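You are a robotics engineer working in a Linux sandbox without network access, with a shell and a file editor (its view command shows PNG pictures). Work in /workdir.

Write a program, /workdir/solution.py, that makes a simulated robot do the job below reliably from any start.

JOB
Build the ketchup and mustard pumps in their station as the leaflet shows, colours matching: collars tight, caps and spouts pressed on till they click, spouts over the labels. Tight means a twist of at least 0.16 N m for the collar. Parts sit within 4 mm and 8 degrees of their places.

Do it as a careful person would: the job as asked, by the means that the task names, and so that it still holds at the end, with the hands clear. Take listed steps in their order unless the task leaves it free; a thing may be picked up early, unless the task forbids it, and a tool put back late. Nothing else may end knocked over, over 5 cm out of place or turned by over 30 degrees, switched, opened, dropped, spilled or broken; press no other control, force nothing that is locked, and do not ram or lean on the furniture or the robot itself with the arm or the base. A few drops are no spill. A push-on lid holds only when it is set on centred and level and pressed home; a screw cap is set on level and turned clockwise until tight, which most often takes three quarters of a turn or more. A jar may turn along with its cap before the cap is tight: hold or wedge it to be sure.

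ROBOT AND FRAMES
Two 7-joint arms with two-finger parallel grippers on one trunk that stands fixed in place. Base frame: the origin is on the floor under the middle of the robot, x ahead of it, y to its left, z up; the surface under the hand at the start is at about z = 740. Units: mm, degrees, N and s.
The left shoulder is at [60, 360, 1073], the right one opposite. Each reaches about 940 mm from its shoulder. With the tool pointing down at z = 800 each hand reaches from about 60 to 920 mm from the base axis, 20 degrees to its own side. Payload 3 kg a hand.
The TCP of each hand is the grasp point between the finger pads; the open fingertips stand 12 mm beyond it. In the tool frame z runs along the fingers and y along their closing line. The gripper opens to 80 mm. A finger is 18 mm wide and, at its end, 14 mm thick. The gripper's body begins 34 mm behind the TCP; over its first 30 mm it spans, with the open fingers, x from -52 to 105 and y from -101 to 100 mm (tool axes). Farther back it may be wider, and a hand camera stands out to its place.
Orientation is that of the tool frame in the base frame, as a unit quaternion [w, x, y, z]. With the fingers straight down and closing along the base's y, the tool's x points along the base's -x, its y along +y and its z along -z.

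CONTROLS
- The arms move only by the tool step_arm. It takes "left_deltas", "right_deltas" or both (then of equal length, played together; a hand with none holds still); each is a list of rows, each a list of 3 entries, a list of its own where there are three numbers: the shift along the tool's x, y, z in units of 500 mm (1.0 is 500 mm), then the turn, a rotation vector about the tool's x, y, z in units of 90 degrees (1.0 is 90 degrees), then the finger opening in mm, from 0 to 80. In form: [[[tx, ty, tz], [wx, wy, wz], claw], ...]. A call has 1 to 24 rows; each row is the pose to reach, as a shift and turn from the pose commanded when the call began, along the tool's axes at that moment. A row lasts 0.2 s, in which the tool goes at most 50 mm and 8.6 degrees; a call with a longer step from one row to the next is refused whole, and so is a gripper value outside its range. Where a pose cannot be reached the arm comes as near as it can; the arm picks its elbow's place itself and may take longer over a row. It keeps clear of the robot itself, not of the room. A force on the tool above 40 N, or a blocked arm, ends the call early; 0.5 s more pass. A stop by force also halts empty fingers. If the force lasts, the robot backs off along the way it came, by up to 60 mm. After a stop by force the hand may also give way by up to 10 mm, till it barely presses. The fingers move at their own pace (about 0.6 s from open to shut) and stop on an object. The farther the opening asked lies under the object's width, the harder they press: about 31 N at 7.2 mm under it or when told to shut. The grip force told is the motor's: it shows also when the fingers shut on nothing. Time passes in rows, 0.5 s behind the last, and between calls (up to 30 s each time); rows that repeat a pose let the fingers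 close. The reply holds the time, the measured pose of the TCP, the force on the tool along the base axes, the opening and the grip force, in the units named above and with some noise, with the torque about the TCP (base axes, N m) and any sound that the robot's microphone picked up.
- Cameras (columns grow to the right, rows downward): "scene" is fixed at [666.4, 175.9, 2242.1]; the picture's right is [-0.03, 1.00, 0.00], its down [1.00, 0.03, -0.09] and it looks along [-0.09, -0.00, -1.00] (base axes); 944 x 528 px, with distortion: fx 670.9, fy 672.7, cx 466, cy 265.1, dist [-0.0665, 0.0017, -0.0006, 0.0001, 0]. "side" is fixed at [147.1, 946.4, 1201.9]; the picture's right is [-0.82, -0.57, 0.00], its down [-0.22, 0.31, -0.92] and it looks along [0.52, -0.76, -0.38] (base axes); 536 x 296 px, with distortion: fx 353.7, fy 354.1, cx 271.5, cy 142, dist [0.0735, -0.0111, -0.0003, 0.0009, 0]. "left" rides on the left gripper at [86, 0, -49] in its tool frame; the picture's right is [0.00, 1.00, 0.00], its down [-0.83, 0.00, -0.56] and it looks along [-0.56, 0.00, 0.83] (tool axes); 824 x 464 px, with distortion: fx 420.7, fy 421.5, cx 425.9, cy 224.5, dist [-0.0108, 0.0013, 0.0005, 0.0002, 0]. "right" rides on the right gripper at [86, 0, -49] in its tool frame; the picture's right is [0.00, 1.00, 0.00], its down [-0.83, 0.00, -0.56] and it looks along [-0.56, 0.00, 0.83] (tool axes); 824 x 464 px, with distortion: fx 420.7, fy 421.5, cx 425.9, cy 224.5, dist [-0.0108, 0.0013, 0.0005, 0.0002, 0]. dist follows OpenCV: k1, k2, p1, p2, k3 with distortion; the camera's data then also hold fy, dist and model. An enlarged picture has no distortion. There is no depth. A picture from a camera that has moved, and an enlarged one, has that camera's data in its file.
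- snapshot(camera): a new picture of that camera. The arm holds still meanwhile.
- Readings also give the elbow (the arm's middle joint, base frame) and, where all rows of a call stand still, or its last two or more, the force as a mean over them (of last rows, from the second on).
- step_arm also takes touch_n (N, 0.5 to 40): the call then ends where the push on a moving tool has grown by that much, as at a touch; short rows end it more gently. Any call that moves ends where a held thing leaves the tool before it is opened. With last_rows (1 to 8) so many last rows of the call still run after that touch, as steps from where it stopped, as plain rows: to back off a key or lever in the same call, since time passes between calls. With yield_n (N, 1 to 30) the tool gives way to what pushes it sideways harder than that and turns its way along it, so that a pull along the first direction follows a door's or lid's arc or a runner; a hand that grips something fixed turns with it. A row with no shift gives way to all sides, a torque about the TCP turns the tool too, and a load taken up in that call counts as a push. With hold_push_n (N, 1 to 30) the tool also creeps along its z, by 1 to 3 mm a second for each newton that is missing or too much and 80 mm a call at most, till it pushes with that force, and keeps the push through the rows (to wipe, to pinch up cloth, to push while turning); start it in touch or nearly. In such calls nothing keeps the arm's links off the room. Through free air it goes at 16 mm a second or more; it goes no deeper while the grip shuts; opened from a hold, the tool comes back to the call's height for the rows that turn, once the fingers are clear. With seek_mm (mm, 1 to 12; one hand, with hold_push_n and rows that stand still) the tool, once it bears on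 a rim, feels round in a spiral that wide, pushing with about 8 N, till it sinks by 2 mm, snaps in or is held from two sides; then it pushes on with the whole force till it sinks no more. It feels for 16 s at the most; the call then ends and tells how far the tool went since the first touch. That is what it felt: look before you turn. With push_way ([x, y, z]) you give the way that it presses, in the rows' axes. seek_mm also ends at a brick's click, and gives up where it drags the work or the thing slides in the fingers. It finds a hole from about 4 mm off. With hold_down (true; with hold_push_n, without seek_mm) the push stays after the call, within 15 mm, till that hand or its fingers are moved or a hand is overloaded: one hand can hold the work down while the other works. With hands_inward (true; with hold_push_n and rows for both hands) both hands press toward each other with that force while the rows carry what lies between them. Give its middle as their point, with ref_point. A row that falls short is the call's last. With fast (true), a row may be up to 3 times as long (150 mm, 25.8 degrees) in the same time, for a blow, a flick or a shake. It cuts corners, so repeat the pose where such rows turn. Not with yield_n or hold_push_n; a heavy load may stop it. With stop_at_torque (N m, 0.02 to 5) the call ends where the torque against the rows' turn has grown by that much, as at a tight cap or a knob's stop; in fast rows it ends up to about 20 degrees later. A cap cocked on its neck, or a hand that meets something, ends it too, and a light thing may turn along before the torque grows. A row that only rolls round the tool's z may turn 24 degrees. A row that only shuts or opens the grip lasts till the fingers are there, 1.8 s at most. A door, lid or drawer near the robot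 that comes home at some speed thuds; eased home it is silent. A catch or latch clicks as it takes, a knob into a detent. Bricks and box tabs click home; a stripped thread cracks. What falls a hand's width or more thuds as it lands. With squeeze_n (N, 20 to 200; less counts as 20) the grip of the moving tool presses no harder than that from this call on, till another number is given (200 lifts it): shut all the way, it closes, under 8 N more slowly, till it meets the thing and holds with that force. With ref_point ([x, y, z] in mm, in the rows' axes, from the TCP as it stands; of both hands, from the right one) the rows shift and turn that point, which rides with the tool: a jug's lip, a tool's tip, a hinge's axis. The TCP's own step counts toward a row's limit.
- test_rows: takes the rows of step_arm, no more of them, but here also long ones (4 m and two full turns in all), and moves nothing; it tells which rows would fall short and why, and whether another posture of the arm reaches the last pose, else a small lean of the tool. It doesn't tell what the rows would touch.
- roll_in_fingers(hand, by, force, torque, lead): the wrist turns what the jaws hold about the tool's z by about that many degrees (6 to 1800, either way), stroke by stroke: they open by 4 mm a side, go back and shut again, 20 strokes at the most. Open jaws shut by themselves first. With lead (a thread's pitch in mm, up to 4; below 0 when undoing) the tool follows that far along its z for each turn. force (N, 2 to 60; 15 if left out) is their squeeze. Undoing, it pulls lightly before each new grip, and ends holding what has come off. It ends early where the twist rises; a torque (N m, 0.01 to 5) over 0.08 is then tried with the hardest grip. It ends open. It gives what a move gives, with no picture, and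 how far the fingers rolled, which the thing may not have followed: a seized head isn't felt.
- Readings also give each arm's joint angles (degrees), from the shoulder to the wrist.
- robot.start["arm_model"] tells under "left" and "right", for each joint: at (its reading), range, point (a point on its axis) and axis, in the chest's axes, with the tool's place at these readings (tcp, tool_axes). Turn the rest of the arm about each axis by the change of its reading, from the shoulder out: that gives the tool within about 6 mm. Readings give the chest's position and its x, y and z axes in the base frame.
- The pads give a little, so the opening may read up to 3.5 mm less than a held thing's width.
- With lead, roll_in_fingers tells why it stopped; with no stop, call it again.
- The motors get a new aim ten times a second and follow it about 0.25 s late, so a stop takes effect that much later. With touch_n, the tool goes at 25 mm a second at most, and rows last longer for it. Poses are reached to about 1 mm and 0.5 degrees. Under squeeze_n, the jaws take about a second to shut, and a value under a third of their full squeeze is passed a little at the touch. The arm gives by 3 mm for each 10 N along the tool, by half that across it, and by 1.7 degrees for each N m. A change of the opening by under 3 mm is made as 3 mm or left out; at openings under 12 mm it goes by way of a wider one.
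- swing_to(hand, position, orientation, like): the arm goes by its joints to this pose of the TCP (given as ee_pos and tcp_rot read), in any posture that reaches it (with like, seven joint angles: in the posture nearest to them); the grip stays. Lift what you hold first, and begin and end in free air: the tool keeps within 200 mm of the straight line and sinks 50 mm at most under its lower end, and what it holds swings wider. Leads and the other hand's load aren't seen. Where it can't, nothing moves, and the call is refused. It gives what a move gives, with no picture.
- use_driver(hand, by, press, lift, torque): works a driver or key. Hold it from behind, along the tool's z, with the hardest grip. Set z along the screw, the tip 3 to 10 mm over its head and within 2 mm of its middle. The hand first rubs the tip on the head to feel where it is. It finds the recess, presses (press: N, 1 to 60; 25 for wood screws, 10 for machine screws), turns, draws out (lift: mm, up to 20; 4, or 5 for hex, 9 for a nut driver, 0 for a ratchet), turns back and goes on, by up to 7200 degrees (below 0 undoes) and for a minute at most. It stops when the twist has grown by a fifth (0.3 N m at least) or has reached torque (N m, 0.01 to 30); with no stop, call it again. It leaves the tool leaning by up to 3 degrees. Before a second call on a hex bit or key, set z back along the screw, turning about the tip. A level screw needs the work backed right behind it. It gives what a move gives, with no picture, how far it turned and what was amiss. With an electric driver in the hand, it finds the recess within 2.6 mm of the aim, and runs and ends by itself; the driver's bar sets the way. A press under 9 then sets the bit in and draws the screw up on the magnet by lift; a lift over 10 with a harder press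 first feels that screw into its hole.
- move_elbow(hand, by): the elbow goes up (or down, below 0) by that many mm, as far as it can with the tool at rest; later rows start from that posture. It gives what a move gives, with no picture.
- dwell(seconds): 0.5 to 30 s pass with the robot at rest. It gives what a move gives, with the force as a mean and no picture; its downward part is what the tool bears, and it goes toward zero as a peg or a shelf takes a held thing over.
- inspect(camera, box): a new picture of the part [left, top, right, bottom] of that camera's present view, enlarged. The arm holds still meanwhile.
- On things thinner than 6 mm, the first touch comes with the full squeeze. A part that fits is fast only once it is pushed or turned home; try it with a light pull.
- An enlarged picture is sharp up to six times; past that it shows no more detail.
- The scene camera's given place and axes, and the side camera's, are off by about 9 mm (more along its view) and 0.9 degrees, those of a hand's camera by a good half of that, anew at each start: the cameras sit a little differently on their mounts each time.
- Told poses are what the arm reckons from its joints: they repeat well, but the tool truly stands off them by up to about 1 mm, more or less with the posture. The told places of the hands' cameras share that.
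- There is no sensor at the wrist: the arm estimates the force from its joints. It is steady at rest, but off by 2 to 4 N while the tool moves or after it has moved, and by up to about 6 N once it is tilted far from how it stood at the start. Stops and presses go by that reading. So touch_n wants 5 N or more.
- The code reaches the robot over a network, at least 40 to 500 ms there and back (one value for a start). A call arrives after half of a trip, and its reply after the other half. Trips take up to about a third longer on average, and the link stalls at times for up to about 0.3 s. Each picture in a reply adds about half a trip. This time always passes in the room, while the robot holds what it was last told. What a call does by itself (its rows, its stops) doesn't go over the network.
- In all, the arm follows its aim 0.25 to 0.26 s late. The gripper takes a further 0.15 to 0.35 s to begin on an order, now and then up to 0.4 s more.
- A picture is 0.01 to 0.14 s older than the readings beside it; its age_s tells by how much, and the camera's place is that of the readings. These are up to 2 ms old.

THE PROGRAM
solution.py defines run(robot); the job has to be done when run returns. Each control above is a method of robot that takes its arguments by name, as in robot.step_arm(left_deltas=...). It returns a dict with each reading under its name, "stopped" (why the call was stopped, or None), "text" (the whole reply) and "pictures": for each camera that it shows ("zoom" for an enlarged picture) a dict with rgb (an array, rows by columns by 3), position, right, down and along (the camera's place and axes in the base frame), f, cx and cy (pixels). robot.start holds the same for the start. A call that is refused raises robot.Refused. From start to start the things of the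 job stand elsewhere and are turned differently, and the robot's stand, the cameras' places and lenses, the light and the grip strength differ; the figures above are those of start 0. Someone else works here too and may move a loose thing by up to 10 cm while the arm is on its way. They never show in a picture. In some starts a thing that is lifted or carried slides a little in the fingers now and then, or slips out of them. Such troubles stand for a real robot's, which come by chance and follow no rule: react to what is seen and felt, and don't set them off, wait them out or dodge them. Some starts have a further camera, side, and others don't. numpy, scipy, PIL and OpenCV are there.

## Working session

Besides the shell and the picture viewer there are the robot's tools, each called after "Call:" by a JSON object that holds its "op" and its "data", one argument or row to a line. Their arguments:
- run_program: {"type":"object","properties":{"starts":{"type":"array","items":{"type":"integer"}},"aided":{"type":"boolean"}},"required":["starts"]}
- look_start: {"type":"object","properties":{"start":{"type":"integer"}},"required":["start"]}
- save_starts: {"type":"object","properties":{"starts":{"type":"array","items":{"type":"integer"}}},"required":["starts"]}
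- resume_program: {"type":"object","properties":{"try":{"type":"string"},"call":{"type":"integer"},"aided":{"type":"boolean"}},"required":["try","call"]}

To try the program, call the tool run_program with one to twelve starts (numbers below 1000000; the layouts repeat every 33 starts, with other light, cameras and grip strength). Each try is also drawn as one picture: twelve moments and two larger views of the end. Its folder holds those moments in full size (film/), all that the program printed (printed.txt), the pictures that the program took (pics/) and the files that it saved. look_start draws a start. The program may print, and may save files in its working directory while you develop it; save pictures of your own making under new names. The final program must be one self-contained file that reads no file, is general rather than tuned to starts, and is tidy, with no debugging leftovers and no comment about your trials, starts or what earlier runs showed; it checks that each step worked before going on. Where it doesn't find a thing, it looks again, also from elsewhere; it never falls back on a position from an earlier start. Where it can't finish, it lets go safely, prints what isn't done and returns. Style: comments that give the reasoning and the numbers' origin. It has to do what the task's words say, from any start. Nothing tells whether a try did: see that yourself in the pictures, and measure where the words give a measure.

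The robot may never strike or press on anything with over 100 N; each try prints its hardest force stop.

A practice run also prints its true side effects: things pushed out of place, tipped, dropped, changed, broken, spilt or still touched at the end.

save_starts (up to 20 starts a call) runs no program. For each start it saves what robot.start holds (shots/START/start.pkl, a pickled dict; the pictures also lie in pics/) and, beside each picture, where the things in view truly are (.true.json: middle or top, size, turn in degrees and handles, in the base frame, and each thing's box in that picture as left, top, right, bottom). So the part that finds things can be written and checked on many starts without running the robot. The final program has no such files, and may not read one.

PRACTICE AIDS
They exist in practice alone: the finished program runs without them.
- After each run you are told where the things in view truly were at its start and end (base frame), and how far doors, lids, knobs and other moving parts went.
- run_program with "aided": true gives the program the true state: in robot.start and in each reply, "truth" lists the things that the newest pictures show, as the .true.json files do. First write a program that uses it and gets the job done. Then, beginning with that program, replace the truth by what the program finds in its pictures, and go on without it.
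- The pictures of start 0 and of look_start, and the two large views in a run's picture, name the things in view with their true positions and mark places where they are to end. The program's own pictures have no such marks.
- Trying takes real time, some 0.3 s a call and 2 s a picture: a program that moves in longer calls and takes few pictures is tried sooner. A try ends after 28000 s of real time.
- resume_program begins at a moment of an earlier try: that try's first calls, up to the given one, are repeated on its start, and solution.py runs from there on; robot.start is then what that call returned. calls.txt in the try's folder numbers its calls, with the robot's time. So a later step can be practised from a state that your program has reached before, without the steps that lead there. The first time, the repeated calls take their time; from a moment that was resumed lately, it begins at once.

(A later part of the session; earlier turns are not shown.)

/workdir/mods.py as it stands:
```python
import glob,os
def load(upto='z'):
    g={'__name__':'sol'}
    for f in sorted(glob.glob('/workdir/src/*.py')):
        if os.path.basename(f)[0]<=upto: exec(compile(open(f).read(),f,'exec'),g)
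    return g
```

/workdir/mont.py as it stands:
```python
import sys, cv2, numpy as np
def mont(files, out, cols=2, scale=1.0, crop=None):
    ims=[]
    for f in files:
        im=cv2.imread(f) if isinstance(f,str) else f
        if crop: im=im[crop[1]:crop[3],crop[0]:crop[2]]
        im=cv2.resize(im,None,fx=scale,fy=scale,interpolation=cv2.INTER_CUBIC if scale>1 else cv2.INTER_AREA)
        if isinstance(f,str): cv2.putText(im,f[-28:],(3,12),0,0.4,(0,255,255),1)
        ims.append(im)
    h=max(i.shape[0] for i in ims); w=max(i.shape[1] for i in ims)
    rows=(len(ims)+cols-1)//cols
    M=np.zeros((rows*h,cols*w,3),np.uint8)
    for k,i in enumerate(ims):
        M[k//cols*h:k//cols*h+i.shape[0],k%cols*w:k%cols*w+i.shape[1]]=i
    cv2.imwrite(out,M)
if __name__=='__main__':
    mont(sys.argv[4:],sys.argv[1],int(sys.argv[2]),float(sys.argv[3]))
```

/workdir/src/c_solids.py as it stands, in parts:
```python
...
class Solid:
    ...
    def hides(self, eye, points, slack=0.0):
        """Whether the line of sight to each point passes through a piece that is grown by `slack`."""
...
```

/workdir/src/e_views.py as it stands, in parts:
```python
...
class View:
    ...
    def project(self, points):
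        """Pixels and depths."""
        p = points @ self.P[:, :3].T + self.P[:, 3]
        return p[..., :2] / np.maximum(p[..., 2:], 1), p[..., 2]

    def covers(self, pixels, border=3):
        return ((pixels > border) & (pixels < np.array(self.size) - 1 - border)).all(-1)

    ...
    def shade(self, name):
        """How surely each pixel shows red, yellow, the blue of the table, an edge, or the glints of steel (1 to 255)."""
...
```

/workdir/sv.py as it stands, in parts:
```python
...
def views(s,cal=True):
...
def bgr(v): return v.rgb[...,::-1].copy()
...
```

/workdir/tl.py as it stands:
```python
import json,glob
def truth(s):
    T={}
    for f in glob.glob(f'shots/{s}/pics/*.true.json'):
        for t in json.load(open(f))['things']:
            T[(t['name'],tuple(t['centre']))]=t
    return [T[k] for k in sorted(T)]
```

View /workdir/tmp/m.png

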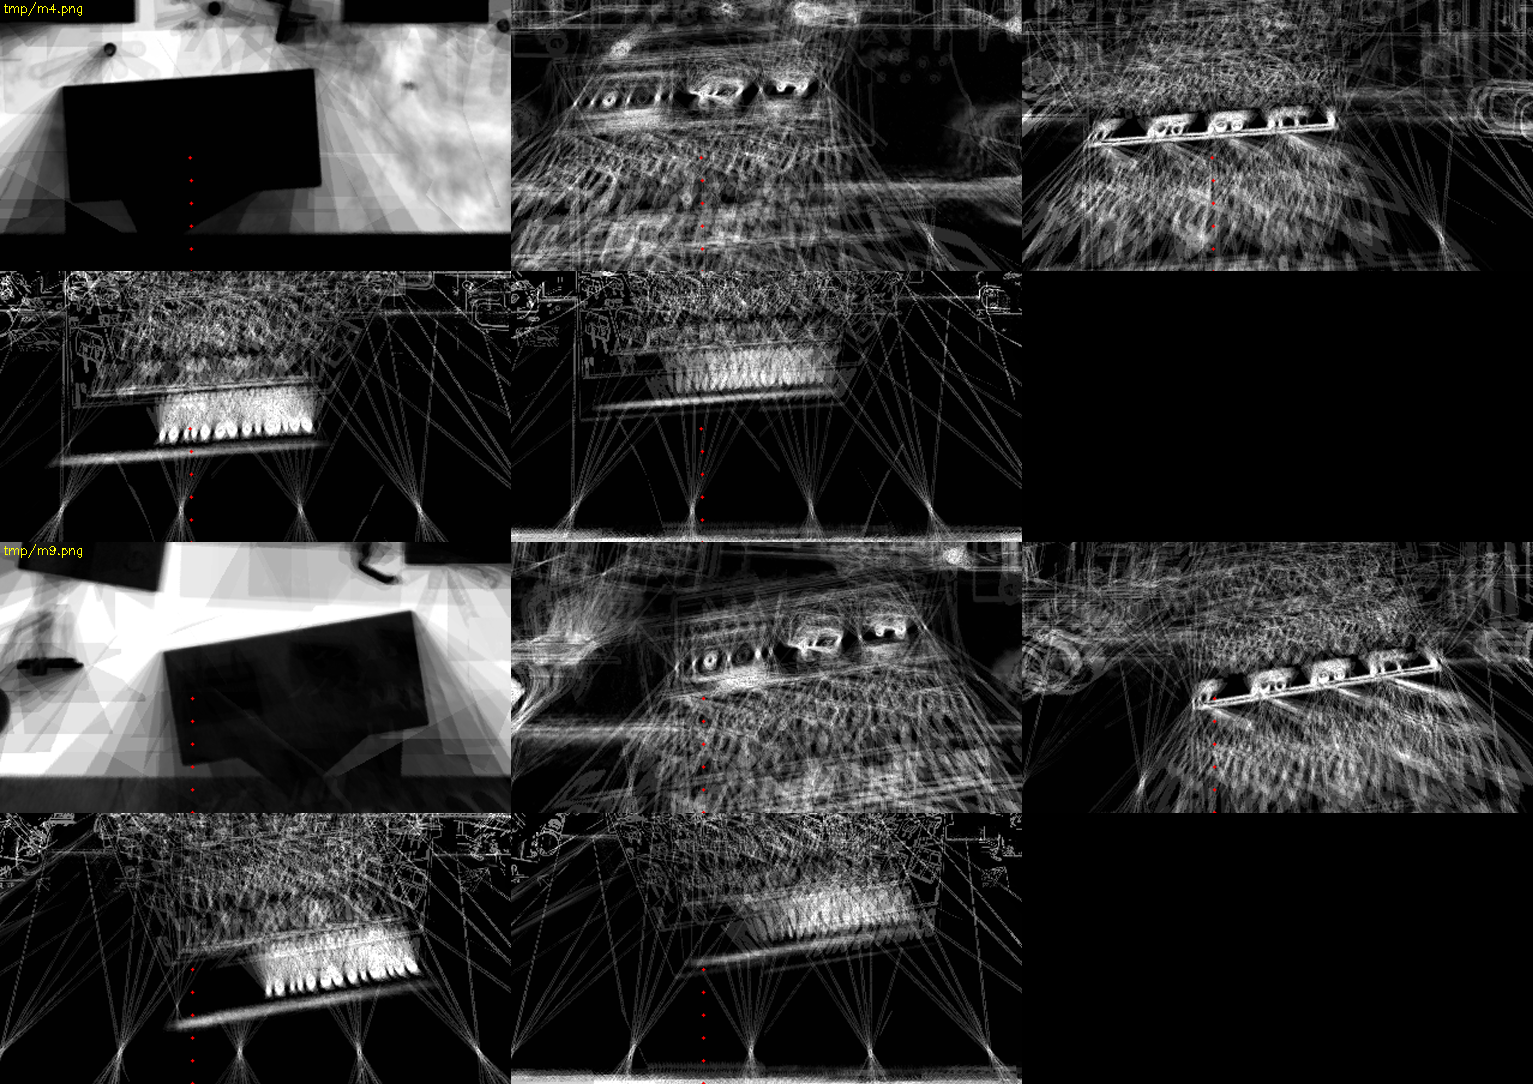

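```bash
cd /workdir; cat > t1.py <<'E'
from sv import *
import collections
print(collections.Counter(t['centre'][2] for s in range(33) for t in tl.truth(s) if t['name']=='valve ball'))
print(collections.Counter((t['centre'][2],t['tilt']) for s in range(33) for t in tl.truth(s) if t['name']=='spring'))
ims=[]
for s in(1,2,5,8,10):
    V=views(s)
    for t in tl.truth(s):
        if t['name']=='spring' or t['name']=='valve ball' and (t['centre'][2]>748 or s==1):
            c=np.array(t['centre']); C=[(v.project(c)[1],k) for k,v in enumerate(V) if v.covers(v.project(c)[0],45) and not v.hands.hides(v.eye,c[None],15)[0]]
            for d,k in sorted(C)[:4:2]:
                v=V[k]; p=v.project(c)[0]; a=cv2.getRectSubPix(bgr(v),(90,90),tuple(p)); b=cv2.getRectSubPix(v.shade('edge'),(90,90),tuple(p))
                ims.append(np.vstack([a,cv2.cvtColor(b,cv2.COLOR_GRAY2BGR)]))
mont(ims[:36],'tmp/m.png',12,1.5)
E
python t1.py; ls runs | tr '\n' ' '
```

```text
Counter({747.0: 102, 755.0: 28})
Counter({(775.0, 0): 46, (783.0, 0): 11, (751.0, 90): 7, (759.0, 75): 1, (775.0, 34): 1})
003_start0 004_start0 005_start0 005_start3 005_start7 006_start3 007_start3 008_start3 009_start3 010_start3 011_start3 012_start3 013_start3 014_start3 015_start3 016_start3 017_start3 018_start3 019_start3 020_start3 021_start3 022_start3 023_start3 024_start0 024_start1 024_start10 024_start2 024_start3 024_start4 024_start5 024_start6 024_start7 024_start8 024_start9 
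```

View /workdir/tmp/m.png

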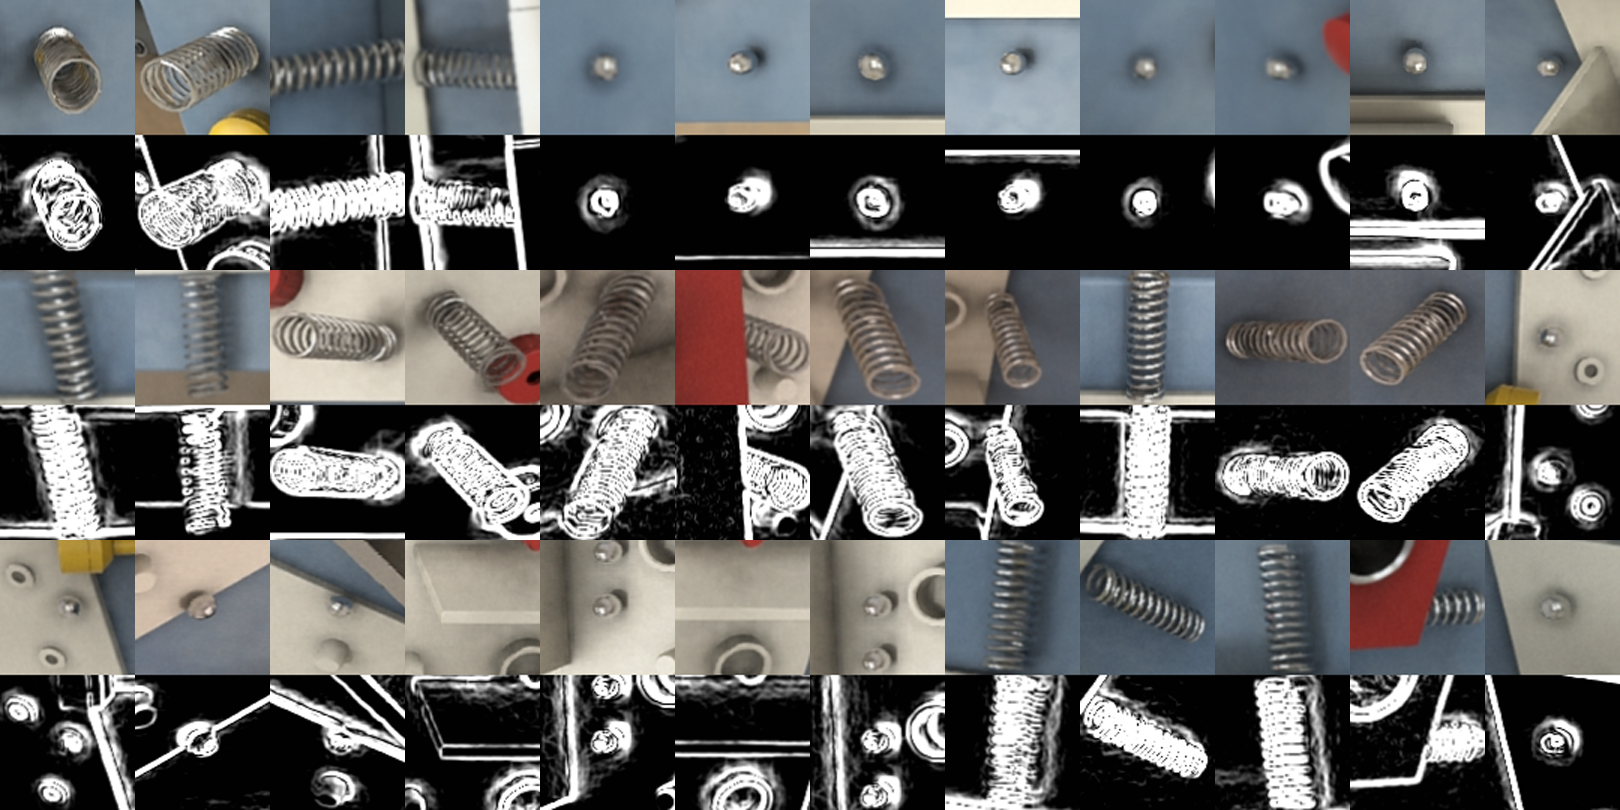

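```bash
cd /workdir; for r in 006 007 008 009 010 011 012 019 020 021; do echo $r $(ls runs/${r}_start3/pics | grep png | tr '\n' ' '); done; ls runs/012_start3; sed -n 1,60p runs/016_start3/solution.py
```

```text
006 000_left.png 000_right.png 000_scene.png 000_side.png 009_left.png 013_zoom.png 016_zoom.png 019_zoom.png 020_left.png 028_left.png 035_zoom.png 043_left.png 047_zoom.png 052_zoom.png 053_left.png 061_left.png 065_zoom.png 068_zoom.png 071_zoom.png 072_left.png 080_left.png 084_zoom.png 085_left.png 087_zoom.png
007 000_left.png 000_right.png 000_scene.png 000_side.png
008 000_left.png 000_right.png 000_scene.png 000_side.png 023_left.png 059_zoom.png 067_left.png 068_zoom.png 071_zoom.png 072_left.png 075_zoom.png 076_left.png 084_zoom.png
009 000_left.png 000_right.png 000_scene.png 000_side.png 023_left.png 058_zoom.png 066_left.png 067_zoom.png 070_zoom.png 072_left.png 074_zoom.png 075_left.png 083_zoom.png
010 084_zoom.png 089_right.png 090_zoom.png 095_right.png 096_zoom.png 101_right.png 102_zoom.png 105_right.png 106_zoom.png 109_right.png 110_zoom.png 113_right.png 114_zoom.png 117_right.png 118_zoom.png
011 120_zoom.png 128_right.png 129_zoom.png 136_right.png 138_zoom.png 145_right.png 146_zoom.png 154_right.png 155_zoom.png 163_right.png 164_zoom.png
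012 121_zoom.png 130_right.png 131_zoom.png 134_right.png 135_zoom.png 138_right.png 139_zoom.png 143_right.png 144_zoom.png 147_right.png 148_zoom.png 151_right.png 152_zoom.png 155_right.png 157_zoom.png
019 300_right.png 312_left.png 315_left.png 316_left.png 320_right.png 325_right.png
020 326_right.png 340_zoom.png 341_left.png 344_right.png 348_right.png 353_left.png 354_right.png 356_left.png 358_left.png 359_right.png 363_right.png 364_left.png
021 346_right.png 351_right.png 355_right.png 359_left.png 360_right.png 362_left.png 364_left.png 365_right.png 370_right.png 371_left.png
calls.txt
film
film.png
log.pkl
log.txt
pics
printed.txt
solution.py
import sys; sys.path.insert(0,'/workdir')
from exp2 import *
def run(robot):
    e=Ex2(robot); L='left'; D=DOWN[:3,:3]
    e.grip(L,54); e.up(L,90); e.go(L,pose(D,[600,250,1000]))
    T=pose(D,[594,389,760]); e.go(L,shift(0,0,90)@T); e.line(L,T,step=12,touch_n=8,tag='down'); e.grip(L,0); e.up(L,120); e.snap(L,'held')
    T=pose(D,[671,169.5,925]); e.go(L,shift(0,0,50)@T); e.line(L,T); e.snap(L,'hover'); e.watch('hover')
    e.up(L,-25,step=2,touch_n=6,tag='touch'); e.watch('touch',names=('plunger','plunger cap'))
    for k in range(16):
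        r=e.up(L,-1.5,tag='push',hold=2)
        e.watch('t',box=None,names=('plunger','plunger cap'))
        if r['stopped'] or r['left_force'][2]>32: break
    e.watch('end'); e.grip(L,54); e.up(L,60); e.watch('free'); e.snap(L,'free')
```

```bash
cd /workdir; python -c "
from mont import mont
mont(['runs/006_start3/pics/043_left.png','runs/006_start3/pics/053_left.png','runs/006_start3/pics/061_left.png','runs/006_start3/pics/072_left.png','runs/019_start3/pics/312_left.png','runs/019_start3/pics/315_left.png'],'tmp/m.png',2,0.9)"; grep -n -i -E "roll_in|hold_push|stop_at" runs/01[0-5]_start3/solution.py | cut -c1-260
```

```text
runs/010_start3/solution.py:17:        r=robot.roll_in_fingers(hand=L,by=180,force=15,lead=3,torque=0.25); e.rep(L,'roll',r); watch('roll')
runs/013_start3/solution.py:9:        r=e.turn(L,c,-30,dz=-0.2,step=3,stop_at_torque=0.25)
```

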